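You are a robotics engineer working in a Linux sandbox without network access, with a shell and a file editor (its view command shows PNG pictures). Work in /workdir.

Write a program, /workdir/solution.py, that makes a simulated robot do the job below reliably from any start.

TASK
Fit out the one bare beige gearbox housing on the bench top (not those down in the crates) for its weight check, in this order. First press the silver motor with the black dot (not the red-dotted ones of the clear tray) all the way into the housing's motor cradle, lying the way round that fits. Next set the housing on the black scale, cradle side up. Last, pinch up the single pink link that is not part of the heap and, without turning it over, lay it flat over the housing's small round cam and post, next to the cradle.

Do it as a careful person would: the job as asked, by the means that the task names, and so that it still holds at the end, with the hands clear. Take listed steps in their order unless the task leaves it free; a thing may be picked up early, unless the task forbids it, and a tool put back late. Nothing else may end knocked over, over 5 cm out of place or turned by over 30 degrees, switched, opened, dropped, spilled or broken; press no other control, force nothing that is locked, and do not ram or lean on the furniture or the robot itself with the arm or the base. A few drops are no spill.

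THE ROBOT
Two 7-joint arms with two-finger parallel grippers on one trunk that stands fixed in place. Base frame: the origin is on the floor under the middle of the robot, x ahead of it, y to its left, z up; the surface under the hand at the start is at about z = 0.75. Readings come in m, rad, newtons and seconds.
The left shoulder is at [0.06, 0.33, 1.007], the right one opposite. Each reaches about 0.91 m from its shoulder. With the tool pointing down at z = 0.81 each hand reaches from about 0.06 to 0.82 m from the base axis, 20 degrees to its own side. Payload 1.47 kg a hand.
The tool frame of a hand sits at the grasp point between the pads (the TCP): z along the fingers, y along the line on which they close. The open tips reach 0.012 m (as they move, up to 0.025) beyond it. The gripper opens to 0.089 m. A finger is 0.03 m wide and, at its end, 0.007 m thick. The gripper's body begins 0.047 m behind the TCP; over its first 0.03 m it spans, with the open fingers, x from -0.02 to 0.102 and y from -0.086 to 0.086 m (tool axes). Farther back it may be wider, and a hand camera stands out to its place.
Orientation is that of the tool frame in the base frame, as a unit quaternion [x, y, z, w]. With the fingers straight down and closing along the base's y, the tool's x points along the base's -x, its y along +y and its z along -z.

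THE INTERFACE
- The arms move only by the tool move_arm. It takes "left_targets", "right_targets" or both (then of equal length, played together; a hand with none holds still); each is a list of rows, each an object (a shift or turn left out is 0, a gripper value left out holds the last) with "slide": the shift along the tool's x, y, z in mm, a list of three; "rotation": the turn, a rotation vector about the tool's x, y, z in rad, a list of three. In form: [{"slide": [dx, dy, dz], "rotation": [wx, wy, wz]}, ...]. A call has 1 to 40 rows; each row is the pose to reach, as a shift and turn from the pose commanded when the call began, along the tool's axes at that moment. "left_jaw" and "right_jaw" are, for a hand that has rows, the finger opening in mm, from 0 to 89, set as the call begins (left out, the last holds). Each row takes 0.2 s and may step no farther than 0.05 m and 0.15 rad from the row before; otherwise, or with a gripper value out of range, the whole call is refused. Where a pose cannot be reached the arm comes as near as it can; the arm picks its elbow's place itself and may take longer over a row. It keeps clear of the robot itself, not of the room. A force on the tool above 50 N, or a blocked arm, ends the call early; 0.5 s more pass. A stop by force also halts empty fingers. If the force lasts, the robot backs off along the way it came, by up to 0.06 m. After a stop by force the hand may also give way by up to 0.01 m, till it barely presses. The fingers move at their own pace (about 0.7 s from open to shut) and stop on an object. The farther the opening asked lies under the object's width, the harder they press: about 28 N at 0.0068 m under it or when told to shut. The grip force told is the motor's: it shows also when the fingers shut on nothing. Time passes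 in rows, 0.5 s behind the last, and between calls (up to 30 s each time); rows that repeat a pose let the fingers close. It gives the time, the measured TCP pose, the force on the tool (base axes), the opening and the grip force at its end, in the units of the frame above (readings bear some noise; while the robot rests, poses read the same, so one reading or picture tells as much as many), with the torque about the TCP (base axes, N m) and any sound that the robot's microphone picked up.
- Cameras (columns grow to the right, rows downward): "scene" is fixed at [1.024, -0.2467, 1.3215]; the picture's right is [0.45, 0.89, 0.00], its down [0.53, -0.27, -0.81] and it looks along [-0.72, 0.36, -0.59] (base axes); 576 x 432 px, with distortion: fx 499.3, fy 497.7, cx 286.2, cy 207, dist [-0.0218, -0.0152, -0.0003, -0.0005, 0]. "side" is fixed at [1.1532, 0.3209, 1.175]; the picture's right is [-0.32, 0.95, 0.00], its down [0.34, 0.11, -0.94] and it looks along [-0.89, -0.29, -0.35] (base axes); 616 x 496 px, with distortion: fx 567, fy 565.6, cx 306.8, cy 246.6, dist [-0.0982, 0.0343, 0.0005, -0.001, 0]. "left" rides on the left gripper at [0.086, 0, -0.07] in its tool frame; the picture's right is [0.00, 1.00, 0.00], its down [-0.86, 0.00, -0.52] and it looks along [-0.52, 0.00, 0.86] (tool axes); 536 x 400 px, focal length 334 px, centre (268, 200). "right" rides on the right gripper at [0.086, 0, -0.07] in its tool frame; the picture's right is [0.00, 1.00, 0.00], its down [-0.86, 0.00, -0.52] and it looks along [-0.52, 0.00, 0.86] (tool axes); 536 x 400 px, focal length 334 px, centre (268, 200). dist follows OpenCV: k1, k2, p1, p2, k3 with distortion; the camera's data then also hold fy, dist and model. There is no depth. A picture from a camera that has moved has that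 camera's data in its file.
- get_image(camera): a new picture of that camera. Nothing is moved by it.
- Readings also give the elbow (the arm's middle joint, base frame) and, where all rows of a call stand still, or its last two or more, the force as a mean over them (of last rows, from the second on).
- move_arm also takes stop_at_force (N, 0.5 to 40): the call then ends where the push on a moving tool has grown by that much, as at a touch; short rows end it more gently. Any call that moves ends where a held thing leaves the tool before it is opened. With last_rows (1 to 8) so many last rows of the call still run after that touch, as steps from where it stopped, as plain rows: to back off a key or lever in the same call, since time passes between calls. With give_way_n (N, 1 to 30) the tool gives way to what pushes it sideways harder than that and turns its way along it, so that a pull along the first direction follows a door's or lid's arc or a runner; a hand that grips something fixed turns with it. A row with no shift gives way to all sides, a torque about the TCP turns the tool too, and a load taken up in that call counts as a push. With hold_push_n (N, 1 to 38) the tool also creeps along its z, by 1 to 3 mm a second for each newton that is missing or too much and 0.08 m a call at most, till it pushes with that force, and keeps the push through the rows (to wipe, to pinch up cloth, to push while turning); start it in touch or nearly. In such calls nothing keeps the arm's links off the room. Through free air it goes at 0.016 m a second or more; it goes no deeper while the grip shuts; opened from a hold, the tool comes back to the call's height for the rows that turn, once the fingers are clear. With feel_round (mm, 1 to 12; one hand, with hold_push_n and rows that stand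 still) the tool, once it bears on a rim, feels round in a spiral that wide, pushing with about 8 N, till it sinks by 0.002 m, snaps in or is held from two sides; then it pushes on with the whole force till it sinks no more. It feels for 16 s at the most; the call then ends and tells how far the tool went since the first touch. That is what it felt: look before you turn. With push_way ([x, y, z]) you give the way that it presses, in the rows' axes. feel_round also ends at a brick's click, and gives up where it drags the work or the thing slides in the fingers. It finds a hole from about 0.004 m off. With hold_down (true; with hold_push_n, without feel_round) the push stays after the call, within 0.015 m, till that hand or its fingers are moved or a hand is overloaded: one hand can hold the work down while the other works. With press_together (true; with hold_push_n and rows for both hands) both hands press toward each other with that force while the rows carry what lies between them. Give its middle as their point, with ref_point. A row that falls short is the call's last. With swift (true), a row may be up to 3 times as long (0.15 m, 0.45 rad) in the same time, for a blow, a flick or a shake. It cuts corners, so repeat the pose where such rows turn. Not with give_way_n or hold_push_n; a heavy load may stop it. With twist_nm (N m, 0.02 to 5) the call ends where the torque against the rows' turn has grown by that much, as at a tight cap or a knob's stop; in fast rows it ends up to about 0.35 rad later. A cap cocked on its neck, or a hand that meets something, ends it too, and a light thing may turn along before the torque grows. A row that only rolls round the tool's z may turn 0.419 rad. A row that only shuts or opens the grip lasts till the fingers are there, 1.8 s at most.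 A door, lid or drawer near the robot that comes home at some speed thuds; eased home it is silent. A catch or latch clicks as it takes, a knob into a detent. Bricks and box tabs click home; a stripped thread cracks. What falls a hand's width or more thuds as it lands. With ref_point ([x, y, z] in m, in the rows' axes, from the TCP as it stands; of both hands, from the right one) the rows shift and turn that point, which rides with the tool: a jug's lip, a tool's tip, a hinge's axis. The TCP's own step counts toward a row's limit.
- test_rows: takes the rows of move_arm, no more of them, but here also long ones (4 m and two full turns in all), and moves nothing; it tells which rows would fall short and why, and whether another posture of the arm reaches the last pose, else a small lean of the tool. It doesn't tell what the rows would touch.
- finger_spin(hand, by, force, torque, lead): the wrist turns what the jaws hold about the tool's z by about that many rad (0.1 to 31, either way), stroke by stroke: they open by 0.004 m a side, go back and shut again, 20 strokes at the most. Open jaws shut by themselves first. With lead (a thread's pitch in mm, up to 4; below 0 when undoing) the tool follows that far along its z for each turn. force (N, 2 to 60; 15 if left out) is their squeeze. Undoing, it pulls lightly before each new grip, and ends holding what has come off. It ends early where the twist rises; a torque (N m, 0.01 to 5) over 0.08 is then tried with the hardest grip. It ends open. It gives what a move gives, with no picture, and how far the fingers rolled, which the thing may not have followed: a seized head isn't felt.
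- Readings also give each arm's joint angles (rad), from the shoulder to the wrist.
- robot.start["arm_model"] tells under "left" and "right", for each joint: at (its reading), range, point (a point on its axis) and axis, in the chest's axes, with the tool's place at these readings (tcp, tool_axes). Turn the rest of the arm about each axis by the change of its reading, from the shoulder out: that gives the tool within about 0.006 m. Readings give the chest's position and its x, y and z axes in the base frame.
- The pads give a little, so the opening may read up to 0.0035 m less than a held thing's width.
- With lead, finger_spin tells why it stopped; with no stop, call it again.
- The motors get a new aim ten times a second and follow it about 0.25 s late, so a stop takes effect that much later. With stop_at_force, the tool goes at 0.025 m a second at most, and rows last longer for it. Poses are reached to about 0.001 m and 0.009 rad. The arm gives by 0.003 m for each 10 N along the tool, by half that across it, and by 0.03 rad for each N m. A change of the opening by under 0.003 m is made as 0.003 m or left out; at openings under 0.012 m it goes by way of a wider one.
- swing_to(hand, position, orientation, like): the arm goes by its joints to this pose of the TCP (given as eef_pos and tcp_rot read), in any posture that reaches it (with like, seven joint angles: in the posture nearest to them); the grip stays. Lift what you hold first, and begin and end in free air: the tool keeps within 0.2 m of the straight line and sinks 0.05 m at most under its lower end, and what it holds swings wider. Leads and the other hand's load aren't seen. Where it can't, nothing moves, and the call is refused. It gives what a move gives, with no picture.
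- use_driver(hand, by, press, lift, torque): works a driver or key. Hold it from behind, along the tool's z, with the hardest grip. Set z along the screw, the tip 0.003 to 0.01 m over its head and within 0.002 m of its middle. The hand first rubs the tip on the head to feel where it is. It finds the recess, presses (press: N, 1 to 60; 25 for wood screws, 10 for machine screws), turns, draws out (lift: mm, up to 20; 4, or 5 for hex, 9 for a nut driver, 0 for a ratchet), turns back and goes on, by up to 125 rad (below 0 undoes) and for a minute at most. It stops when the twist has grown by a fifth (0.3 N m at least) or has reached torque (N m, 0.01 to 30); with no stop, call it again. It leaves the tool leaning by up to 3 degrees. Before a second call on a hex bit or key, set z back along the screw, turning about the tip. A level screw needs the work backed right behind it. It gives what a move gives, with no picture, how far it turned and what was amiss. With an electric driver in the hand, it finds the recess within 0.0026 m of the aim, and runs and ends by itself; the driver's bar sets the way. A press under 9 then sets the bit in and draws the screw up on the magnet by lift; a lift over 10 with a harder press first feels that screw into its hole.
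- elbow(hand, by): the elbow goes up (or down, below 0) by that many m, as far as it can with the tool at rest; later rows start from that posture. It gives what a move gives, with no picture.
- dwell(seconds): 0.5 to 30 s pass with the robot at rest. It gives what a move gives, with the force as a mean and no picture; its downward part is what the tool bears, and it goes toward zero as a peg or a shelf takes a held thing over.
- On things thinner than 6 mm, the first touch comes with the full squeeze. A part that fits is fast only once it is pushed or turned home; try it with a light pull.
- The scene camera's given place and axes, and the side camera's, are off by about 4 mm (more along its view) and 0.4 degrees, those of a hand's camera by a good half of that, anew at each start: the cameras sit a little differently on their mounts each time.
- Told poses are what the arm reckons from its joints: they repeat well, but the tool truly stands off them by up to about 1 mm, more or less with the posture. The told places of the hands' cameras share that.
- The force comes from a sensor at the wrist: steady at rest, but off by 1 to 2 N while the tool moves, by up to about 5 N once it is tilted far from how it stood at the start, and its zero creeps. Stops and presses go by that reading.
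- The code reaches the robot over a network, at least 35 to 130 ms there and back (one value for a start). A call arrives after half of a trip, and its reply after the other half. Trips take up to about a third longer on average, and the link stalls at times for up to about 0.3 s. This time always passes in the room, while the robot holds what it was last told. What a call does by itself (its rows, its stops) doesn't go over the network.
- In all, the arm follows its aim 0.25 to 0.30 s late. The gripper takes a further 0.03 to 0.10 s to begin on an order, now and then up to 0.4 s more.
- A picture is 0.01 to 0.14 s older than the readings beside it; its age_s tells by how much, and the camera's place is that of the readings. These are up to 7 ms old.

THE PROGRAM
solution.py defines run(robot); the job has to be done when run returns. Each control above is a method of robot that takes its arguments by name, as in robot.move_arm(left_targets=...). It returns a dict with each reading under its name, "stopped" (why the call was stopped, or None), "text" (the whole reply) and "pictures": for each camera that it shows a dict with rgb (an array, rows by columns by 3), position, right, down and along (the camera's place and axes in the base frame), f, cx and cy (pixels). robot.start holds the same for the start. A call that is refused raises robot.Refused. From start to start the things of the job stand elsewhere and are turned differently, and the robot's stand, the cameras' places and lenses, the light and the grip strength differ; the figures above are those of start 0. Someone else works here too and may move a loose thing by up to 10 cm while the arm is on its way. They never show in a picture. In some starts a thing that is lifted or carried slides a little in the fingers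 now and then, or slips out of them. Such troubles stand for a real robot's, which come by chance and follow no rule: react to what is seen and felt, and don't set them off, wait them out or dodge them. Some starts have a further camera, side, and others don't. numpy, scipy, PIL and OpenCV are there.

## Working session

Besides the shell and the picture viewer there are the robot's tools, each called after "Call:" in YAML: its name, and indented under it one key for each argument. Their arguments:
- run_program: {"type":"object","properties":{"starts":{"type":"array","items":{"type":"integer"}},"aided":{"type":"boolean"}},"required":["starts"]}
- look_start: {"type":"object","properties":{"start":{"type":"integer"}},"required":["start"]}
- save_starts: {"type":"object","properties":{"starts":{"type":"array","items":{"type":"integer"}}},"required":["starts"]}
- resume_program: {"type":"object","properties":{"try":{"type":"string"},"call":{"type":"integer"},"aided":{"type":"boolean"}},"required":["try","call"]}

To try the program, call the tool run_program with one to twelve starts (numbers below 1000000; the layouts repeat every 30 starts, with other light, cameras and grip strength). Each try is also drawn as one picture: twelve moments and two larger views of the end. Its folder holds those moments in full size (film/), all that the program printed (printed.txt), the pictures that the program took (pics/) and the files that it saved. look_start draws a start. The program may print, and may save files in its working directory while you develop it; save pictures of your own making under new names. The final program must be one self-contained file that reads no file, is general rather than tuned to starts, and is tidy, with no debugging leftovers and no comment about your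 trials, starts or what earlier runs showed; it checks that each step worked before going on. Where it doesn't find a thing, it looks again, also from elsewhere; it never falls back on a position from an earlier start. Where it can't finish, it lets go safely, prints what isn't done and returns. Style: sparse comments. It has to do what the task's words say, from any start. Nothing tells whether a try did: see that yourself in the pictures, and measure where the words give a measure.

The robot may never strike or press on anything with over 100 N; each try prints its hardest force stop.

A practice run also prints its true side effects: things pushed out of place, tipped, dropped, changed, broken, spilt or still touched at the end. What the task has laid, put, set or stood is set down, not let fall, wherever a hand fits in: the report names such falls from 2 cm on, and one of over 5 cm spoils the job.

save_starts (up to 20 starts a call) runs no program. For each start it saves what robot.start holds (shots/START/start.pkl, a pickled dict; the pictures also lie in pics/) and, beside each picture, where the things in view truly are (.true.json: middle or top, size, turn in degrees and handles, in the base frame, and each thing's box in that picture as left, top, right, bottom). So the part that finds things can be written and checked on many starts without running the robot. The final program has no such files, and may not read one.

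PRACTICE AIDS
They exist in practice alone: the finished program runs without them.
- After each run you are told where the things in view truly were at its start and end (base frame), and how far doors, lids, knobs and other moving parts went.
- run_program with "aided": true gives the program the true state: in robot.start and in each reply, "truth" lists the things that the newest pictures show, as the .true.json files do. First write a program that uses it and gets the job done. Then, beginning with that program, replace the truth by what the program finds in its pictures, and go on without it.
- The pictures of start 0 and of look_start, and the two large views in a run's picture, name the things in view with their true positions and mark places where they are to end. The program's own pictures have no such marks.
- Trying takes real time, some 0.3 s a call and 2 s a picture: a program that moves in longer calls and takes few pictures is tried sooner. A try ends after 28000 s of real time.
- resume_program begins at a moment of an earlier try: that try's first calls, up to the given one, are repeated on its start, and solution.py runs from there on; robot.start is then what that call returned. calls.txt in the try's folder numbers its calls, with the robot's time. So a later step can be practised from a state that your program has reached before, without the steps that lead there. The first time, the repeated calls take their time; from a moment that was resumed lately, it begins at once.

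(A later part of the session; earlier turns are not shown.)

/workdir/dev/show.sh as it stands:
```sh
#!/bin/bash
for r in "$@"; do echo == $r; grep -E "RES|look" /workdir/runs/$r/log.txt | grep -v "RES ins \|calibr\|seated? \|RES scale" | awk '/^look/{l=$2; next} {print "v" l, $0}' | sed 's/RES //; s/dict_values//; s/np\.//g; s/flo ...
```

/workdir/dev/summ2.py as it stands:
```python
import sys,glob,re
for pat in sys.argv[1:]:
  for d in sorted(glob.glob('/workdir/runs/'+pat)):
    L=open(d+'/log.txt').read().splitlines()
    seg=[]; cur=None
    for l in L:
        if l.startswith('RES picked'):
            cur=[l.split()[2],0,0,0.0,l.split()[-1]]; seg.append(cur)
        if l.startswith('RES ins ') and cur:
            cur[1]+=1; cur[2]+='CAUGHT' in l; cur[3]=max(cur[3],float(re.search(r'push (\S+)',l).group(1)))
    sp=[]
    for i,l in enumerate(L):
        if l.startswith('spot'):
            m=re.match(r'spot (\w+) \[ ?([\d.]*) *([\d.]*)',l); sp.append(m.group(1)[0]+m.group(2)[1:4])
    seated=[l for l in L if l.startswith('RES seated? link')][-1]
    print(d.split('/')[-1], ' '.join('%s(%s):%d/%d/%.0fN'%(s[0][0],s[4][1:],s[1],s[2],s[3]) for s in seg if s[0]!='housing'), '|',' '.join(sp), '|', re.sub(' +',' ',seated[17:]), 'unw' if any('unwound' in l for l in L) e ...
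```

Call:
run_program:
  starts: [56,57,58,59,60,61,62,63,64,65,66,67]

```text
start 56: the program ran to its end; ended at 313 s after 238 calls; force stops 0; side effects: none; picture: runs/036_start56/film.png
truly, at the start (base frame, m): bare housing middle [0.379, 0.21, 0.761], turned -149.0 degrees; parts scale pan top [0.577, -0.12, 0.768], turned 90.0 degrees; crank link middle [0.34, -0.1, 0.752], turned -42.0 degrees; cam and post top [0.375, 0.189, 0.765], turned -149.0 degrees; parts scale middle [0.595, -0.12, 0.759], turned 90.0 degrees; black-dotted motor middle [0.443, 0.03, 0.757], turned 90.0 degrees; rubber stamp middle [0.65, -0.27, 0.789], turned -180.0 degrees; parts scale tare button middle [0.681, -0.065, 0.769], slid to -0.0 (shut 0.0, open 0.002); reject dish middle [0.54, 0.085, 0.762], turned 90.0 degrees; marker pen middle [0.61, 0.08, 0.759], turned 102.0 degrees; ink pad middle [0.575, -0.375, 0.758], turned 90.0 degrees; contact arm middle [0.806, -0.15, 0.826], turned to 100.0 degrees (shut -4.0, open 100.0); piece counter middle [0.75, -0.035, 0.759], turned 90.0 degrees; toy motor middle [0.727, 0.056, 0.772], turned 91.0 degrees; count key middle [0.768, -0.044, 0.768], slid to -0.0 (shut 0.0, open 0.002); zero key middle [0.768, -0.02, 0.768], slid to -0.0 (shut 0.0, open 0.002)
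truly, at the end (base frame, m): bare housing middle [0.576, -0.12, 0.779], turned -180.0 degrees; parts scale pan top [0.577, -0.12, 0.768], turned 90.0 degrees; crank link middle [0.562, -0.136, 0.785], turned 180.0 degrees; cam and post top [0.562, -0.135, 0.783], turned -180.0 degrees; black-dotted motor middle [0.592, -0.156, 0.777], turned -180.0 degrees; parts scale middle [0.595, -0.12, 0.759], turned 90.0 degrees; parts scale tare button middle [0.681, -0.065, 0.769], slid to -0.0 (shut 0.0, open 0.002); rubber stamp middle [0.65, -0.27, 0.789], turned -180.0 degrees; piece counter middle [0.75, -0.035, 0.759], turned 90.0 degrees; count key middle [0.768, -0.044, 0.768], slid to -0.0 (shut 0.0, open 0.002); marker pen middle [0.61, 0.08, 0.759], turned 102.0 degrees; reject dish middle [0.54, 0.085, 0.762], turned 90.0 degrees; zero key middle [0.768, -0.02, 0.768], slid to -0.0 (shut 0.0, open 0.002); toy motor middle [0.727, 0.056, 0.772], turned 91.0 degrees; toy motor middle [0.726, 0.081, 0.772], turned 92.0 degrees; toy motor middle [0.77, 0.057, 0.772], turned 91.0 degrees
truly, parts that move: parts scale tare button slides from 0 (shut) to 2 (open) mm: -0 at the start, -0 to -0 on the way, -0 at the end; contact arm turns from -4 (shut) to 100 (open) degrees: 100 at the start, 100 to 100 on the way, 100 at the end; count key slides from 0 (shut) to 2 (open) mm: -0 at the start, -0 to -0 on the way, -0 at the end; zero key slides from 0 (shut) to 2 (open) mm: -0 at the start, -0 to -0 on the way, -0 at the end
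Trying again: the motor left the fingers

start 57: the program ran to its end; ended at 248 s after 180 calls; force stops 0; side effects: none; picture: runs/036_start57/film.png
truly, at the start (base frame, m): bare housing middle [0.398, 0.239, 0.761], turned 70.0 degrees; parts scale pan top [0.627, -0.07, 0.768], turned 90.0 degrees; crank link middle [0.451, -0.024, 0.752], turned 54.0 degrees; cam and post top [0.388, 0.258, 0.765], turned 70.0 degrees; black-dotted motor middle [0.493, 0.08, 0.757], turned 90.0 degrees; reject dish middle [0.59, 0.135, 0.762], turned 90.0 degrees; marker pen middle [0.66, 0.13, 0.759], turned 102.0 degrees; parts scale middle [0.645, -0.07, 0.759], turned 90.0 degrees; toy motor middle [0.775, 0.182, 0.772], turned 92.0 degrees; toy motor middle [0.775, 0.157, 0.772], turned 91.0 degrees; toy motor middle [0.776, 0.132, 0.772], turned 93.0 degrees; rubber stamp middle [0.7, -0.22, 0.789], turned -180.0 degrees; toy motor middle [0.777, 0.107, 0.772], turned 92.0 degrees
truly, at the end (base frame, m): bare housing middle [0.629, -0.068, 0.779], turned -179.0 degrees; parts scale pan top [0.627, -0.07, 0.768], turned 90.0 degrees; crank link middle [0.616, -0.085, 0.785], turned 180.0 degrees; cam and post top [0.614, -0.084, 0.783], turned -179.0 degrees; black-dotted motor middle [0.645, -0.104, 0.777], turned -180.0 degrees; parts scale middle [0.645, -0.07, 0.759], turned 90.0 degrees; parts scale tare button middle [0.731, -0.015, 0.769], slid to -0.0 (shut 0.0, open 0.002); rubber stamp middle [0.7, -0.22, 0.789], turned -180.0 degrees; piece counter middle [0.8, 0.015, 0.759], turned 90.0 degrees; contact arm middle [0.856, -0.1, 0.826], turned to 100.0 degrees (shut -4.0, open 100.0); count key middle [0.818, 0.006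, 0.768], slid to -0.0 (shut 0.0, open 0.002); marker pen middle [0.66, 0.13, 0.759], turned 102.0 degrees; zero key middle [0.818, 0.03, 0.768], slid to -0.0 (shut 0.0, open 0.002); reject dish middle [0.59, 0.135, 0.762], turned 90.0 degrees; toy motor middle [0.777, 0.107, 0.772], turned 92.0 degrees; toy motor middle [0.776, 0.132, 0.772], turned 93.0 degrees
truly, parts that move: parts scale tare button slides from 0 (shut) to 2 (open) mm: -0 at the start, -0 to -0 on the way, -0 at the end; contact arm turns from -4 (shut) to 100 (open) degrees: 100 at the start, 100 to 100 on the way, 100 at the end; count key slides from 0 (shut) to 2 (open) mm: -0 at the start, -0 to -0 on the way, -0 at the end; zero key slides from 0 (shut) to 2 (open) mm: -0 at the start, -0 to -0 on the way, -0 at the end

start 58: the program ran to its end; ended at 266 s after 191 calls; force stops 0; side effects: none; picture: runs/036_start58/film.png
truly, at the start (base frame, m): bare housing middle [0.383, 0.295, 0.761], turned 4.0 degrees; parts scale pan top [0.627, -0.07, 0.768], turned 90.0 degrees; crank link middle [0.471, -0.008, 0.752], turned -144.0 degrees; cam and post top [0.397, 0.312, 0.765], turned 4.0 degrees; black-dotted motor middle [0.493, 0.08, 0.757], turned 90.0 degrees; parts scale middle [0.645, -0.07, 0.759], turned 90.0 degrees; reject dish middle [0.59, 0.135, 0.762], turned 90.0 degrees; parts scale tare button middle [0.731, -0.015, 0.769], slid to -0.0 (shut 0.0, open 0.002); rubber stamp middle [0.7, -0.22, 0.789], turned -180.0 degrees; marker pen middle [0.66, 0.13, 0.759], turned 102.0 degrees; ink pad middle [0.625, -0.325, 0.758], turned 90.0 degrees; toy motor middle [0.777, 0.107, 0.772], turned 92.0 degrees; piece counter middle [0.8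, 0.015, 0.759], turned 90.0 degrees; count key middle [0.818, 0.006, 0.768], slid to -0.0 (shut 0.0, open 0.002); toy motor middle [0.776, 0.132, 0.772], turned 93.0 degrees; zero key middle [0.818, 0.03, 0.768], slid to -0.0 (shut 0.0, open 0.002)
truly, at the end (base frame, m): bare housing middle [0.626, -0.068, 0.779], turned -180.0 degrees; parts scale pan top [0.627, -0.07, 0.768], turned 90.0 degrees; crank link middle [0.612, -0.085, 0.785], turned -179.0 degrees; cam and post top [0.612, -0.084, 0.783], turned -180.0 degrees; black-dotted motor middle [0.642, -0.104, 0.777], turned -180.0 degrees; parts scale middle [0.645, -0.07, 0.759], turned 90.0 degrees; parts scale tare button middle [0.731, -0.015, 0.769], slid to -0.0 (shut 0.0, open 0.002); rubber stamp middle [0.7, -0.22, 0.789], turned -180.0 degrees; piece counter middle [0.8, 0.015, 0.759], turned 90.0 degrees; count key middle [0.818, 0.006, 0.768], slid to -0.0 (shut 0.0, open 0.002); marker pen middle [0.66, 0.13, 0.759], turned 102.0 degrees; reject dish middle [0.59, 0.135, 0.762], turned 90.0 degrees; zero key middle [0.818, 0.03, 0.768], slid to -0.0 (shut 0.0, open 0.002); toy motor middle [0.777, 0.107, 0.772], turned 92.0 degrees; toy motor middle [0.776, 0.132, 0.772], turned 93.0 degrees; toy motor middle [0.82, 0.108, 0.772], turned 92.0 degrees
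truly, parts that move: parts scale tare button slides from 0 (shut) to 2 (open) mm: -0 at the start, -0 to -0 on the way, -0 at the end; count key slides from 0 (shut) to 2 (open) mm: -0 at the start, -0 to -0 on the way, -0 at the end; zero key slides from 0 (shut) to 2 (open) mm: -0 at the start, -0 to -0 on the way, -0 at the end
Trying again: the motor left the fingers

start 59: the program ran to its end; ended at 261 s after 190 calls; force stops 0; side effects: none; picture: runs/036_start59/film.png
truly, at the start (base frame, m): bare housing middle [0.336, 0.095, 0.761], turned -12.0 degrees; parts scale pan top [0.577, -0.12, 0.768], turned 90.0 degrees; crank link middle [0.393, -0.042, 0.752], turned 101.0 degrees; cam and post top [0.353, 0.107, 0.765], turned -12.0 degrees; reject dish middle [0.54, 0.085, 0.762], turned 90.0 degrees; black-dotted motor middle [0.443, 0.03, 0.757], turned 90.0 degrees; parts scale middle [0.595, -0.12, 0.759], turned 90.0 degrees; rubber stamp middle [0.65, -0.27, 0.789], turned -180.0 degrees; marker pen middle [0.61, 0.08, 0.759], turned 102.0 degrees; ink pad middle [0.575, -0.375, 0.758], turned 90.0 degrees; parts scale tare button middle [0.681, -0.065, 0.769], slid to -0.0 (shut 0.0, open 0.002); toy motor middle [0.725, 0.132, 0.772], turned 92.0 degrees; toy motor middle [0.725, 0.106, 0.772], turned 91.0 degrees; toy motor middle [0.726, 0.082, 0.772], turned 93.0 degrees; toy motor middle [0.727, 0.057, 0.772], turned 92.0 degrees; contact arm middle [0.806, -0.15, 0.826], turned to 100.0 degrees (shut -4.0, open 100.0)
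truly, at the end (base frame, m): bare housing middle [0.577, -0.12, 0.779], turned -180.0 degrees; parts scale pan top [0.577, -0.12, 0.768], turned 90.0 degrees; crank link middle [0.564, -0.136, 0.785], turned 179.0 degrees; cam and post top [0.563, -0.135, 0.783], turned -180.0 degrees; black-dotted motor middle [0.593, -0.156, 0.777], turned -180.0 degrees; parts scale middle [0.595, -0.12, 0.759], turned 90.0 degrees; parts scale tare button middle [0.681, -0.065, 0.769], slid to -0.0 (shut 0.0, open 0.002); rubber stamp middle [0.65, -0.27, 0.789], turned -180.0 degrees; piece counter middle [0.75, -0.035, 0.759], turned 90.0 degrees; contact arm middle [0.806, -0.15, 0.826], turned to 100.0 degrees (shut -4.0, open 100.0); count key middle [0.768, -0.044, 0.768], slid to -0.0 (shut 0.0, open 0.002); marker pen middle [0.61, 0.08, 0.759], turned 102.0 degrees; reject dish middle [0.54, 0.085, 0.762], turned 90.0 degrees; toy motor middle [0.727, 0.057, 0.772], turned 92.0 degrees; toy motor middle [0.726, 0.082, 0.772], turned 93.0 degrees; toy motor middle [0.77, 0.058, 0.772], turned 92.0 degrees
truly, parts that move: parts scale tare button slides from 0 (shut) to 2 (open) mm: -0 at the start, -0 to -0 on the way, -0 at the end; contact arm turns from -4 (shut) to 100 (open) degrees: 100 at the start, 100 to 100 on the way, 100 at the end; count key slides from 0 (shut) to 2 (open) mm: -0 at the start, -0 to -0 on the way, -0 at the end; zero key slides from 0 (shut) to 2 (open) mm: -0 at the start, -0 to -0 on the way, -0 at the end

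start 60: the program ran to its end; ended at 226 s after 176 calls; force stops 0; side effects: none; picture: runs/036_start60/film.png
truly, at the start (base frame, m): bare housing middle [0.428, 0.337, 0.761], turned 81.0 degrees; parts scale pan top [0.577, -0.07, 0.768], turned 90.0 degrees; crank link middle [0.36, 0.056, 0.752], turned -154.0 degrees; cam and post top [0.415, 0.354, 0.765], turned 81.0 degrees; parts scale middle [0.595, -0.07, 0.759], turned 90.0 degrees; black-dotted motor middle [0.443, 0.08, 0.757], turned 90.0 degrees; reject dish middle [0.54, 0.135, 0.762], turned 90.0 degrees; parts scale tare button middle [0.681, -0.015, 0.769], slid to -0.0 (shut 0.0, open 0.002); rubber stamp middle [0.65, -0.22, 0.789], turned -180.0 degrees; marker pen middle [0.61, 0.13, 0.759], turned 102.0 degrees; motor cover middle [0.682, 0.551, 0.756], turned 165.0 degrees; piece counter middle [0.75, 0.015, 0.759], turned 90.0 degrees; ink pad middle [0.575, -0.325, 0.758], turned 90.0 degrees; toy motor middle [0.727, 0.107, 0.772], turned 92.0 degrees; count key middle [0.768, 0.006, 0.768], slid to -0.0 (shut 0.0, open 0.002); contact arm middle [0.806, -0.1, 0.826], turned to 100.0 degrees (shut -4.0, open 100.0)
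truly, at the end (base frame, m): bare housing middle [0.579, -0.069, 0.779], turned 180.0 degrees; parts scale pan top [0.577, -0.07, 0.768], turned 90.0 degrees; crank link middle [0.565, -0.085, 0.785], turned 179.0 degrees; cam and post top [0.564, -0.084, 0.783], turned 180.0 degrees; black-dotted motor middle [0.594, -0.105, 0.777], turned 180.0 degrees; parts scale middle [0.595, -0.07, 0.759], turned 90.0 degrees; parts scale tare button middle [0.681, -0.015, 0.769], slid to -0.0 (shut 0.0, open 0.002); rubber stamp middle [0.65, -0.22, 0.789], turned -180.0 degrees; piece counter middle [0.75, 0.015, 0.759], turned 90.0 degrees; contact arm middle [0.806, -0.1, 0.826], turned to 100.0 degrees (shut -4.0, open 100.0); count key middle [0.768, 0.006, 0.768], slid to -0.0 (shut 0.0, open 0.002); marker pen middle [0.61, 0.13, 0.759], turned 102.0 degrees; zero key middle [0.768, 0.03, 0.768], slid to -0.0 (shut 0.0, open 0.002); reject dish middle [0.54, 0.135, 0.762], turned 90.0 degrees; toy motor middle [0.727, 0.107, 0.772], turned 92.0 degrees; toy motor middle [0.726, 0.132, 0.772], turned 93.0 degrees
truly, parts that move: parts scale tare button slides from 0 (shut) to 2 (open) mm: -0 at the start, -0 to -0 on the way, -0 at the end; count key slides from 0 (shut) to 2 (open) mm: -0 at the start, -0 to -0 on the way, -0 at the end; contact arm turns from -4 (shut) to 100 (open) degrees: 100 at the start, 100 to 100 on the way, 100 at the end; zero key slides from 0 (shut) to 2 (open) mm: -0 at the start, -0 to -0 on the way, -0 at the end

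start 61: the program ran to its end; ended at 313 s after 232 calls; force stops 0; side effects: none; picture: runs/036_start61/film.png
truly, at the start (base frame, m): bare housing middle [0.368, 0.207, 0.761], turned 62.0 degrees; parts scale pan top [0.577, -0.12, 0.768], turned 90.0 degrees; crank link middle [0.414, -0.103, 0.752], turned -56.0 degrees; cam and post top [0.362, 0.227, 0.765], turned 62.0 degrees; rubber stamp middle [0.65, -0.27, 0.789], turned -180.0 degrees; parts scale middle [0.595, -0.12, 0.759], turned 90.0 degrees; ink pad middle [0.575, -0.375, 0.758], turned 90.0 degrees; contact arm middle [0.806, -0.15, 0.826], turned to 100.0 degrees (shut -4.0, open 100.0); parts scale tare button middle [0.681, -0.065, 0.769], slid to -0.0 (shut 0.0, open 0.002); motor tester plug middle [0.75, -0.45, 0.802], turned 90.0 degrees; motor tester cord middle [0.823, -0.348, 0.765]; count key middle [0.768, -0.044, 0.768], slid to -0.0 (shut 0.0, open 0.002); piece counter middle [0.75, -0.035, 0.759], turned 90.0 degrees; motor tester middle [0.85, -0.12, 0.781], turned 90.0 degrees; zero key middle [0.768, -0.02, 0.768], slid to -0.0 (shut 0.0, open 0.002); test key middle [0.878, -0.088, 0.786], slid to -0.0 (shut 0.0, open 0.002)
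truly, at the end (base frame, m): bare housing middle [0.577, -0.119, 0.779], turned -180.0 degrees; parts scale pan top [0.577, -0.12, 0.768], turned 90.0 degrees; crank link middle [0.564, -0.136, 0.785], turned -179.0 degrees; cam and post top [0.562, -0.135, 0.783], turned -180.0 degrees; black-dotted motor middle [0.593, -0.155, 0.777], turned -180.0 degrees; parts scale middle [0.595, -0.12, 0.759], turned 90.0 degrees; parts scale tare button middle [0.681, -0.065, 0.769], slid to -0.0 (shut 0.0, open 0.002); rubber stamp middle [0.65, -0.27, 0.789], turned -180.0 degrees; piece counter middle [0.75, -0.035, 0.759], turned 90.0 degrees; count key middle [0.768, -0.044, 0.768], slid to -0.0 (shut 0.0, open 0.002); marker pen middle [0.61, 0.08, 0.759], turned 102.0 degrees; reject dish middle [0.54, 0.085, 0.762], turned 90.0 degrees; zero key middle [0.768, -0.02, 0.768], slid to -0.0 (shut 0.0, open 0.002); toy motor middle [0.727, 0.057, 0.772], turned 92.0 degrees; toy motor middle [0.726, 0.082, 0.772], turned 93.0 degrees; toy motor middle [0.77, 0.058, 0.772], turned 92.0 degrees
truly, parts that move: contact arm turns from -4 (shut) to 100 (open) degrees: 100 at the start, 100 to 100 on the way, 100 at the end; parts scale tare button slides from 0 (shut) to 2 (open) mm: -0 at the start, -0 to -0 on the way, -0 at the end; count key slides from 0 (shut) to 2 (open) mm: -0 at the start, -0 to -0 on the way, -0 at the end; zero key slides from 0 (shut) to 2 (open) mm: -0 at the start, -0 to -0 on the way, -0 at the end; test key slides from 0 (shut) to 2 (open) mm: -0 at the start, -0 to -0 on the way, -0 at the end
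Trying again: the housing shifted in the fingers
Trying again: the housing shifted in the fingers

start 62: the program ran to its end; ended at 225 s after 191 calls; force stops 0; side effects: none; picture: runs/036_start62/film.png
truly, at the start (base frame, m): bare housing middle [0.33, 0.18, 0.761], turned 32.0 degrees; parts scale pan top [0.577, -0.12, 0.768], turned 90.0 degrees; crank link middle [0.397, -0.067, 0.752], turned -157.0 degrees; cam and post top [0.334, 0.201, 0.765], turned 32.0 degrees; motor cover middle [0.682, 0.5, 0.756], turned 165.0 degrees; black-dotted motor middle [0.443, 0.03, 0.757], turned 90.0 degrees; parts scale middle [0.595, -0.12, 0.759], turned 90.0 degrees; washer-head screw middle [0.583, 0.569, 0.756], turned -8.0 degrees; washer-head screw middle [0.613, 0.573, 0.756], turned -152.0 degrees; washer-head screw middle [0.649, 0.572, 0.756], turned -108.0 degrees; washer-head screw middle [0.636, 0.583, 0.756], turned 148.0 degrees; motor cover middle [0.7, 0.558, 0.756], turned 107.0 degrees; reject dish middle [0.54, 0.085, 0.762], turned 90.0 degrees; toy motor middle [0.725, 0.131, 0.772], turned 92.0 degrees; marker pen middle [0.61, 0.08, 0.759], turned 102.0 degrees; toy motor middle [0.767, 0.157, 0.772], turned 90.0 degrees
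truly, at the end (base frame, m): bare housing middle [0.577, -0.121, 0.779], turned 180.0 degrees; parts scale pan top [0.577, -0.12, 0.768], turned 90.0 degrees; crank link middle [0.563, -0.137, 0.785], turned -180.0 degrees; cam and post top [0.562, -0.136, 0.783], turned 180.0 degrees; black-dotted motor middle [0.592, -0.157, 0.777], turned 180.0 degrees; parts scale middle [0.595, -0.12, 0.759], turned 90.0 degrees; parts scale tare button middle [0.681, -0.065, 0.769], slid to -0.0 (shut 0.0, open 0.002); rubber stamp middle [0.65, -0.27, 0.789], turned -180.0 degrees; piece counter middle [0.75, -0.035, 0.759], turned 90.0 degrees; contact arm middle [0.806, -0.15, 0.826], turned to 100.0 degrees (shut -4.0, open 100.0); count key middle [0.768, -0.044, 0.768], slid to -0.0 (shut 0.0, open 0.002); marker pen middle [0.61, 0.08, 0.759], turned 102.0 degrees; reject dish middle [0.54, 0.085, 0.762], turned 90.0 degrees; zero key middle [0.768, -0.02, 0.768], slid to -0.0 (shut 0.0, open 0.002); toy motor middle [0.727, 0.056, 0.772], turned 91.0 degrees; toy motor middle [0.726, 0.081, 0.772], turned 92.0 degrees
truly, parts that move: parts scale tare button slides from 0 (shut) to 2 (open) mm: -0 at the start, -0 to -0 on the way, -0 at the end; contact arm turns from -4 (shut) to 100 (open) degrees: 100 at the start, 100 to 100 on the way, 100 at the end; count key slides from 0 (shut) to 2 (open) mm: -0 at the start, -0 to -0 on the way, -0 at the end; zero key slides from 0 (shut) to 2 (open) mm: -0 at the start, -0 to -0 on the way, -0 at the end

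start 63: the program ran to its end; ended at 250 s after 197 calls; force stops 0; side effects: none; picture: runs/036_start63/film.png
truly, at the start (base frame, m): bare housing middle [0.414, 0.29, 0.761], turned 22.0 degrees; parts scale pan top [0.627, -0.07, 0.768], turned 90.0 degrees; crank link middle [0.468, -0.033, 0.752], turned -57.0 degrees; cam and post top [0.422, 0.31, 0.765], turned 22.0 degrees; black-dotted motor middle [0.493, 0.08, 0.757], turned 90.0 degrees; parts scale middle [0.645, -0.07, 0.759], turned 90.0 degrees; rubber stamp middle [0.7, -0.22, 0.789], turned -180.0 degrees; reject dish middle [0.59, 0.135, 0.762], turned 90.0 degrees; parts scale tare button middle [0.731, -0.015, 0.769], slid to -0.0 (shut 0.0, open 0.002); ink pad middle [0.625, -0.325, 0.758], turned 90.0 degrees; marker pen middle [0.66, 0.13, 0.759], turned 102.0 degrees; piece counter middle [0.8, 0.015, 0.759], turned 90.0 degrees; contact arm middle [0.856, -0.1, 0.826], turned to 100.0 degrees (shut -4.0, open 100.0); toy motor middle [0.777, 0.106, 0.772], turned 91.0 degrees; count key middle [0.818, 0.006, 0.768], slid to -0.0 (shut 0.0, open 0.002); zero key middle [0.818, 0.03, 0.768], slid to -0.0 (shut 0.0, open 0.002)
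truly, at the end (base frame, m): bare housing middle [0.629, -0.07, 0.779], turned -180.0 degrees; parts scale pan top [0.627, -0.07, 0.768], turned 90.0 degrees; crank link middle [0.615, -0.086, 0.785], turned -180.0 degrees; cam and post top [0.614, -0.085, 0.783], turned -180.0 degrees; black-dotted motor middle [0.644, -0.105, 0.777], turned -180.0 degrees; parts scale middle [0.645, -0.07, 0.759], turned 90.0 degrees; parts scale tare button middle [0.731, -0.015, 0.769], slid to -0.0 (shut 0.0, open 0.002); rubber stamp middle [0.7, -0.22, 0.789], turned -180.0 degrees; piece counter middle [0.8, 0.015, 0.759], turned 90.0 degrees; contact arm middle [0.856, -0.1, 0.826], turned to 100.0 degrees (shut -4.0, open 100.0); count key middle [0.818, 0.006, 0.768], slid to -0.0 (shut 0.0, open 0.002); marker pen middle [0.66, 0.13, 0.759], turned 102.0 degrees; zero key middle [0.818, 0.03, 0.768], slid to -0.0 (shut 0.0, open 0.002); reject dish middle [0.59, 0.135, 0.762], turned 90.0 degrees; toy motor middle [0.777, 0.106, 0.772], turned 91.0 degrees; toy motor middle [0.776, 0.131, 0.772], turned 92.0 degrees
truly, parts that move: parts scale tare button slides from 0 (shut) to 2 (open) mm: -0 at the start, -0 to -0 on the way, -0 at the end; contact arm turns from -4 (shut) to 100 (open) degrees: 100 at the start, 100 to 100 on the way, 100 at the end; count key slides from 0 (shut) to 2 (open) mm: -0 at the start, -0 to -0 on the way, -0 at the end; zero key slides from 0 (shut) to 2 (open) mm: -0 at the start, -0 to -0 on the way, -0 at the end

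start 64: the program ran to its end; ended at 227 s after 180 calls; force stops 0; side effects: none; picture: runs/036_start64/film.png
truly, at the start (base frame, m): bare housing middle [0.399, 0.189, 0.761], turned -82.0 degrees; parts scale pan top [0.627, -0.17, 0.768], turned 90.0 degrees; crank link middle [0.42, -0.079, 0.752], turned 75.0 degrees; cam and post top [0.417, 0.176, 0.765], turned -82.0 degrees; reject dish middle [0.59, 0.035, 0.762], turned 90.0 degrees; marker pen middle [0.66, 0.03, 0.759], turned 102.0 degrees; toy motor middle [0.775, 0.082, 0.772], turned 92.0 degrees; toy motor middle [0.817, 0.108, 0.772], turned 91.0 degrees; toy motor middle [0.775, 0.057, 0.772], turned 91.0 degrees; motor cover middle [0.732, 0.451, 0.756], turned 165.0 degrees; black-dotted motor middle [0.493, -0.02, 0.757], turned 90.0 degrees; toy motor middle [0.776, 0.032, 0.772], turned 93.0 degrees; toy motor middle [0.859, 0.134, 0.772], turned 91.0 degrees; toy motor middle [0.818, 0.058, 0.772], turned 91.0 degrees; toy motor middle [0.86, 0.109, 0.772], turned 92.0 degrees; toy motor middle [0.777, 0.007, 0.772], turned 92.0 degrees
truly, at the end (base frame, m): bare housing middle [0.627, -0.17, 0.779], turned 180.0 degrees; parts scale pan top [0.627, -0.17, 0.768], turned 90.0 degrees; crank link middle [0.613, -0.186, 0.785], turned 179.0 degrees; cam and post top [0.612, -0.185, 0.783], turned 180.0 degrees; black-dotted motor middle [0.642, -0.206, 0.777], turned 180.0 degrees; parts scale middle [0.645, -0.17, 0.759], turned 90.0 degrees; parts scale tare button middle [0.731, -0.115, 0.769], slid to -0.0 (shut 0.0, open 0.002); rubber stamp middle [0.7, -0.32, 0.789], turned -180.0 degrees; piece counter middle [0.8, -0.085, 0.759], turned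 90.0 degrees; count key middle [0.818, -0.094, 0.768], slid to -0.0 (shut 0.0, open 0.002); marker pen middle [0.66, 0.03, 0.759], turned 102.0 degrees; reject dish middle [0.59, 0.035, 0.762], turned 90.0 degrees; toy motor middle [0.777, 0.007, 0.772], turned 92.0 degrees; toy motor middle [0.776, 0.032, 0.772], turned 93.0 degrees; toy motor middle [0.775, 0.057, 0.772], turned 91.0 degrees; ink pad middle [0.625, -0.425, 0.758], turned 90.0 degrees
truly, parts that move: parts scale tare button slides from 0 (shut) to 2 (open) mm: -0 at the start, -0 to -0 on the way, -0 at the end; count key slides from 0 (shut) to 2 (open) mm: -0 at the start, -0 to -0 on the way, -0 at the end

start 65: the program ran to its end; ended at 389 s after 207 calls; force stops 0; side effects: suspect motor tipped; picture: runs/036_start65/film.png
truly, at the start (base frame, m): bare housing middle [0.448, 0.116, 0.761], turned -9.0 degrees; parts scale pan top [0.627, -0.12, 0.768], turned 90.0 degrees; crank link middle [0.5, -0.085, 0.752], turned -48.0 degrees; cam and post top [0.465, 0.129, 0.765], turned -9.0 degrees; reject dish middle [0.59, 0.085, 0.762], turned 90.0 degrees; black-dotted motor middle [0.493, 0.03, 0.757], turned 90.0 degrees; parts scale middle [0.645, -0.12, 0.759], turned 90.0 degrees; marker pen middle [0.66, 0.08, 0.759], turned 102.0 degrees; rubber stamp middle [0.7, -0.27, 0.789], turned -180.0 degrees; parts scale tare button middle [0.731, -0.065, 0.769], slid to -0.0 (shut 0.0, open 0.002); toy motor middle [0.775, 0.132, 0.772], turned 92.0 degrees; toy motor middle [0.775, 0.107, 0.772], turned 91.0 degrees; toy motor middle [0.776, 0.082, 0.772], turned 93.0 degrees; ink pad middle [0.625, -0.375, 0.758], turned 90.0 degrees; toy motor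 middle [0.777, 0.057, 0.772], turned 92.0 degrees; toy motor middle [0.817, 0.158, 0.772], turned 91.0 degrees
truly, at the end (base frame, m): bare housing middle [0.51, 0.175, 0.761], turned -1.0 degrees; parts scale pan top [0.627, -0.12, 0.768], turned 90.0 degrees; crank link middle [0.5, -0.085, 0.752], turned -48.0 degrees; cam and post top [0.525, 0.191, 0.765], turned -1.0 degrees; black-dotted motor middle [0.45, 0.179, 0.757], turned 128.0 degrees; reject dish middle [0.59, 0.085, 0.762], turned 90.0 degrees; marker pen middle [0.66, 0.08, 0.759], turned 102.0 degrees; toy motor middle [0.775, 0.132, 0.772], turned 92.0 degrees; toy motor middle [0.775, 0.107, 0.772], turned 91.0 degrees; toy motor middle [0.776, 0.082, 0.772], turned 93.0 degrees; ink pad middle [0.625, -0.375, 0.758], turned 90.0 degrees; toy motor middle [0.777, 0.057, 0.772], turned 92.0 degrees; toy motor middle [0.817, 0.158, 0.772], turned 91.0 degrees; toy motor middle [0.818, 0.133, 0.772], turned 92.0 degrees; parts scale middle [0.645, -0.12, 0.759], turned 90.0 degrees; toy motor middle [0.818, 0.108, 0.772], turned 91.0 degrees
truly, parts that move: parts scale tare button slides from 0 (shut) to 2 (open) mm: -0 at the start, -0 to -0 on the way, -0 at the end; contact arm turns from -4 (shut) to 100 (open) degrees: 100 at the start, 100 to 100 on the way, 100 at the end; count key slides from 0 (shut) to 2 (open) mm: -0 at the start, -0 to -0 on the way, -0 at the end; zero key slides from 0 (shut) to 2 (open) mm: -0 at the start, -0 to -0 on the way, -0 at the end
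Trying again: the motor left the fingers
Trying again: the motor left the fingers
Trying again: the motor left the fingers
Giving up: the motor can't be got at
Traceback (most recent call last):
  File "solution.py", line 1408, in run
    job.work()
    ~~~~~~~~^^
  File "solution.py", line 1389, in work
    self.recover(self.astray)
    ~~~~~~~~~~~~^^^^^^^^^^^^^
  File "solution.py", line 1236, in recover
    raise Stuck("the %s can't be got at" % part.name)
<run_path>.Stuck: the motor can't be got at
Not done: press the motor into its cradle
Not done: set the housing on the scale
Not done: lay the link over the cam and post

start 66: the program ran to its end; ended at 361 s after 471 calls; force stops 0; side effects: none; picture: runs/036_start66/film.png
truly, at the start (base frame, m): bare housing middle [0.325, 0.175, 0.761], turned 163.0 degrees; parts scale pan top [0.577, -0.12, 0.768], turned 90.0 degrees; crank link middle [0.377, -0.031, 0.752], turned -118.0 degrees; cam and post top [0.307, 0.164, 0.765], turned 163.0 degrees; parts scale middle [0.595, -0.12, 0.759], turned 90.0 degrees; black-dotted motor middle [0.443, 0.03, 0.757], turned 90.0 degrees; parts scale tare button middle [0.681, -0.065, 0.769], slid to -0.0 (shut 0.0, open 0.002); reject dish middle [0.54, 0.085, 0.762], turned 90.0 degrees; rubber stamp middle [0.65, -0.27, 0.789], turned -180.0 degrees; marker pen middle [0.61, 0.08, 0.759], turned 102.0 degrees; contact arm middle [0.806, -0.15, 0.826], turned to 100.0 degrees (shut -4.0, open 100.0); piece counter middle [0.75, -0.035, 0.759], turned 90.0 degrees; toy motor middle [0.727, 0.057, 0.772], turned 92.0 degrees; count key middle [0.768, -0.044, 0.768], slid to -0.0 (shut 0.0, open 0.002); zero key middle [0.768, -0.02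, 0.768], slid to -0.0 (shut 0.0, open 0.002); toy motor middle [0.726, 0.082, 0.772], turned 93.0 degrees
truly, at the end (base frame, m): bare housing middle [0.576, -0.121, 0.779], turned -180.0 degrees; parts scale pan top [0.577, -0.12, 0.768], turned 90.0 degrees; crank link middle [0.562, -0.138, 0.785], turned 180.0 degrees; cam and post top [0.561, -0.137, 0.783], turned -180.0 degrees; black-dotted motor middle [0.592, -0.157, 0.777], turned -180.0 degrees; parts scale middle [0.595, -0.12, 0.759], turned 90.0 degrees; parts scale tare button middle [0.681, -0.065, 0.769], slid to -0.0 (shut 0.0, open 0.002); rubber stamp middle [0.65, -0.27, 0.789], turned -180.0 degrees; piece counter middle [0.75, -0.035, 0.759], turned 90.0 degrees; contact arm middle [0.806, -0.15, 0.826], turned to 100.0 degrees (shut -4.0, open 100.0); count key middle [0.768, -0.044, 0.768], slid to -0.0 (shut 0.0, open 0.002); marker pen middle [0.61, 0.08, 0.759], turned 102.0 degrees; reject dish middle [0.54, 0.085, 0.762], turned 90.0 degrees; zero key middle [0.768, -0.02, 0.768], slid to -0.0 (shut 0.0, open 0.002); toy motor middle [0.727, 0.057, 0.772], turned 92.0 degrees; toy motor middle [0.726, 0.082, 0.772], turned 93.0 degrees
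truly, parts that move: parts scale tare button slides from 0 (shut) to 2 (open) mm: -0 at the start, -0 to -0 on the way, -0 at the end; contact arm turns from -4 (shut) to 100 (open) degrees: 100 at the start, 100 to 100 on the way, 100 at the end; count key slides from 0 (shut) to 2 (open) mm: -0 at the start, -0 to -0 on the way, -0 at the end; zero key slides from 0 (shut) to 2 (open) mm: -0 at the start, -0 to -0 on the way, -0 at the end
Trying again: the link doesn't go in

start 67: the program ran to its end; ended at 218 s after 158 calls; force stops 0; side effects: none; picture: runs/036_start67/film.png
truly, at the start (base frame, m): bare housing middle [0.438, 0.164, 0.761], turned -33.0 degrees; parts scale pan top [0.577, -0.17, 0.768], turned 90.0 degrees; crank link middle [0.404, -0.102, 0.752], turned 112.0 degrees; cam and post top [0.458, 0.17, 0.765], turned -33.0 degrees; black-dotted motor middle [0.443, -0.02, 0.757], turned 90.0 degrees; parts scale middle [0.595, -0.17, 0.759], turned 90.0 degrees; reject dish middle [0.54, 0.035, 0.762], turned 90.0 degrees; parts scale tare button middle [0.681, -0.115, 0.769], slid to -0.0 (shut 0.0, open 0.002); marker pen middle [0.61, 0.03, 0.759], turned 102.0 degrees; rubber stamp middle [0.65, -0.32, 0.789], turned -180.0 degrees; toy motor middle [0.725, 0.081, 0.772], turned 92.0 degrees; toy motor middle [0.727, 0.006, 0.772], turned 91.0 degrees; toy motor middle [0.725, 0.056, 0.772], turned 91.0 degrees; piece counter middle [0.75, -0.085, 0.759], turned 90.0 degrees; toy motor middle [0.726, 0.031, 0.772], turned 92.0 degrees; count key middle [0.768, -0.094, 0.768], slid to -0.0 (shut 0.0, open 0.002)
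truly, at the end (base frame, m): bare housing middle [0.578, -0.169, 0.779], turned -180.0 degrees; parts scale pan top [0.577, -0.17, 0.768], turned 90.0 degrees; crank link middle [0.564, -0.185, 0.785], turned 180.0 degrees; cam and post top [0.563, -0.184, 0.783], turned -180.0 degrees; black-dotted motor middle [0.594, -0.205, 0.777], turned -180.0 degrees; parts scale middle [0.595, -0.17, 0.759], turned 90.0 degrees; parts scale tare button middle [0.681, -0.115, 0.769], slid to -0.0 (shut 0.0, open 0.002); rubber stamp middle [0.65, -0.32, 0.789], turned -180.0 degrees; piece counter middle [0.75, -0.085, 0.759], turned 90.0 degrees; contact arm middle [0.806, -0.2, 0.826], turned to 100.0 degrees (shut -4.0, open 100.0); count key middle [0.768, -0.094, 0.768], slid to -0.0 (shut 0.0, open 0.002); marker pen middle [0.61, 0.03, 0.759], turned 102.0 degrees; zero key middle [0.768, -0.07, 0.768], slid to -0.0 (shut 0.0, open 0.002); reject dish middle [0.54, 0.035, 0.762], turned 90.0 degrees; toy motor middle [0.727, 0.006, 0.772], turned 91.0 degrees; toy motor middle [0.726, 0.031, 0.772], turned 92.0 degrees
truly, parts that move: parts scale tare button slides from 0 (shut) to 2 (open) mm: -0 at the start, -0 to -0 on the way, -0 at the end; count key slides from 0 (shut) to 2 (open) mm: -0 at the start, -0 to -0 on the way, -0 at the end; contact arm turns from -4 (shut) to 100 (open) degrees: 100 at the start, 100 to 100 on the way, 100 at the end; zero key slides from 0 (shut) to 2 (open) mm: -0 at the start, -0 to -0 on the way, -0 at the end
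```

```bash
cd /workdir/dev; python summ2.py '036_*'; ./show.sh 036_start65 | cut -c1-140
```

```text
036_start56 m(.87):0/0/0N m(.97):23/2/2N l(.79):17/1/2N | s.94 h.91 m.62 m.48 m.43 m.63 m.68 m.28 m.84 m. s.95 s.85 l.91 | [ 0.25 0.73 0. 0.15 -0.25 -0. ] 0.76 unw
036_start57 m(.91):10/0/0N l(.77):19/2/2N | s.99 h.83 m.94 s.96 s.96 l.97 | [-0.01 0.91 0. 0.05 -0.25 0.47] 0.68 unw
036_start58 m(.90):0/0/0N m(.98):7/0/0N l(.96):16/1/3N | s.99 h.94 m.99 m. s.98 s.98 l.98 | [ 0.16 0.79 0. 0.08 -0.21 0.37] 0.84 
036_start59 m(.94):16/1/4N l(.82):17/2/2N | s.98 h.86 m.56 m.7 m.44 m.58 m.87 s.98 s.98 l.87 | [ 0.05 0.63 0. 0.27 -0.27 -0.17] 0.79 unw
036_start60 m(.95):22/3/3N l(.91):9/0/0N | s. h.95 m.8 s.98 s.98 l.99 | [ 0. 0.63 0. -0.06 -0.32 -0.53] 0.81 
036_start61 m(.89):6/0/0N l(.88):25/2/3N | s. h.93 m.95 s. s.99 s. s.98 l.96 | [ 0.03 0.62 0. 0.13 -0.07 0.67] 0.74 unw
036_start62 m(.90):17/2/3N l(.91):23/2/2N | s.96 h.95 m.82 s.92 s.95 l.96 | [-0.13 0.56 0. 0.35 -0.25 0.12] 0.80 
036_start63 m(.96):6/0/0N l(.95):29/3/2N | s.99 h.82 m.98 s.97 s.98 l.96 | [ 0.06 0.84 0. 0.31 -0.22 0.26] 0.83 
036_start64 m(.82):6/0/0N l(.95):25/2/2N | s.99 h.82 m.71 s.98 s.99 l.78 l.96 | [-0.02 0.44 0. 0.19 -0.21 -0.67] 0.85 
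036_start65 m(.93):0/0/0N m(.85):0/0/0N | s.97 h.9 h.42 h.85 m.71 m. h.91 m.71 m.43 m.44 m.46 m.45 m.49 m.38 m.39 m.37 m.42 m.39 m.39 m.36 m.37 m.42 m.39 | [-0.43 1.14 0. -0. -0. -0.03] 0.03 
036_start66 m(.91):32/4/2N l(.91):120/34/2N l(.74):17/1/2N | s.96 h.83 m.98 s.98 s.99 l.95 | [ 0.08 0.77 0. 0.25 -0.28 -0.33] 0.77 unw
036_start67 m(.91):10/0/0N l(.87):11/0/0N | s.98 h.94 m.99 s.99 s.99 l.96 | [-0.01 0.44 0. 0.37 -0.2 -0.62] 0.78 unw
== 036_start65
v6 found Housing [447.17 115.26 750. 0. 0. -8.89] 0.02
v8 found Housing [501.49 151.12 750. 0. 0. -5.45] 0.01
v9 inspect [502.53 151.92 748.14 0.05 0.01 -5.38] ([False, False_, False])
v10 found Motor [491.38 30.51 750. 0. 0. 89.89] 0.01
v12 picked motor 36.40 23.50 [-0.28 -0.34 -0.95 0.01 0. 1.3 ] 0.93
v13 TROUBLE the motor left the fingers
v14 found Motor [493.65 59.07 750. 0. 0. 72.75] 0.00
v15 inspect [502.32 151.59 747.97 0.02 0.01 -5.36] ([False, False_, False])
v17 picked motor 36.40 23.70 [-0.09 -0.22 -0.56 0. 0. 0.57] 0.85
v19 TROUBLE the motor left the fingers
v20 found Motor [491.87 169.72 749.67 0. -0. 10.33] 0.00
v20 take off motor [-7.33 -4.78 1.4 0.02 0. 16.7 ] [768.16 768.16 768.16] 36.40
v20 pinched 34.40 27.90 1.16
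v21 TROUBLE the motor left the fingers
v22 tumbled [ 0.04 451.47 160.77 2.36]
v23 tumbled [ 0.03 451.7 159.86 2.27]
v24 tumbled [ 0.08 450.16 159.46 2.36]
v25 tumbled [ 0.03 456.59 138.86 4.71]
v26 tumbled [ 0. 483.39 407.6 0. ]
v27 tumbled [ 0.21 454.94 156.91 2.53]
v27 found TumbledMotor [455.16 156.43 750. 0. 0. 143.04] 0.00
v27 slide motor [455.16 156.43 750. 0. 0. 143.04] [-15.81 2.04 0. ] 4
v28 tumbled [ 0.31 442.15 158.62 5.41]
v28 found TumbledMotor [442.75 158.35 750. 0. 0. -46.09] 0.00
v28 slide motor [442.75 158.35 750. 0. 0. -46.09] [6.48 6.24 0. ] 4
v29 tumbled [ 0.31 448.46 165.37 5.41]
v29 found TumbledMotor [448.45 164.97 750. 0. 0. -46.13] 0.00
v29 slide motor [448.45 164.97 750. 0. 0. -46.13] [-7.09 1.34 0. ] 4
v30 tumbled [ 0.37 442.31 165.25 5.41]
v30 found TumbledMotor [441.92 165.28 750. 0. 0. -46.96] 0.00
v30 slide motor [441.92 165.28 750. 0. 0. -46.96] [6.58 6.14 0. ] 4
v31 tumbled [ 0.36 448.76 171.07 5.41]
v31 found TumbledMotor [448.46 170.95 750. 0. 0. -47.35] 0.00
v31 slide motor [448.46 170.95 750. 0. 0. -47.35] [-7.1 -1.23 0. ] 4
v32 tumbled [ 0.31 442.7 169.22 5.41]
v32 found TumbledMotor [442.15 169.14 750. 0. 0. -45.89] 0.00
v32 slide motor [442.15 169.14 750. 0. 0. -45.89] [6.46 6.26 0. ] 4
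v33 tumbled [ 0.32 448.92 175.49 5.41]
v33 found TumbledMotor [448.2 174.9 750. 0. 0. -47.7] 0.00
v33 slide motor [448.2 174.9 750. 0. 0. -47.7] [-6.76 -1.17 0. ] 4
v34 tumbled [ 0.29 443.92 173.11 5.41]
v34 found TumbledMotor [443.85 173.27 750. 0. 0. -48.32] 0.00
v34 slide motor [443.85 173.27 750. 0. 0. -48.32] [6.72 5.98 0. ] 4
v35 tumbled [ 0.29 450.55 179.2 5.41]
v35 found TumbledMotor [450.14 178.87 750. 0. 0. -47.88] 0.00
v35 slide motor [450.14 178.87 750. 0. 0. -47.88] [-9.28 -1.13 0. ] 4
v36 tumbled [ 0.37 441.83 177.99 5.41]
v36 found TumbledMotor [442.11 177.74 750. 0. 0. -46.67] 0.00
v36 slide motor [442.11 177.74 750. 0. 0. -46.67] [6.55 6.18 0. ] 4
```

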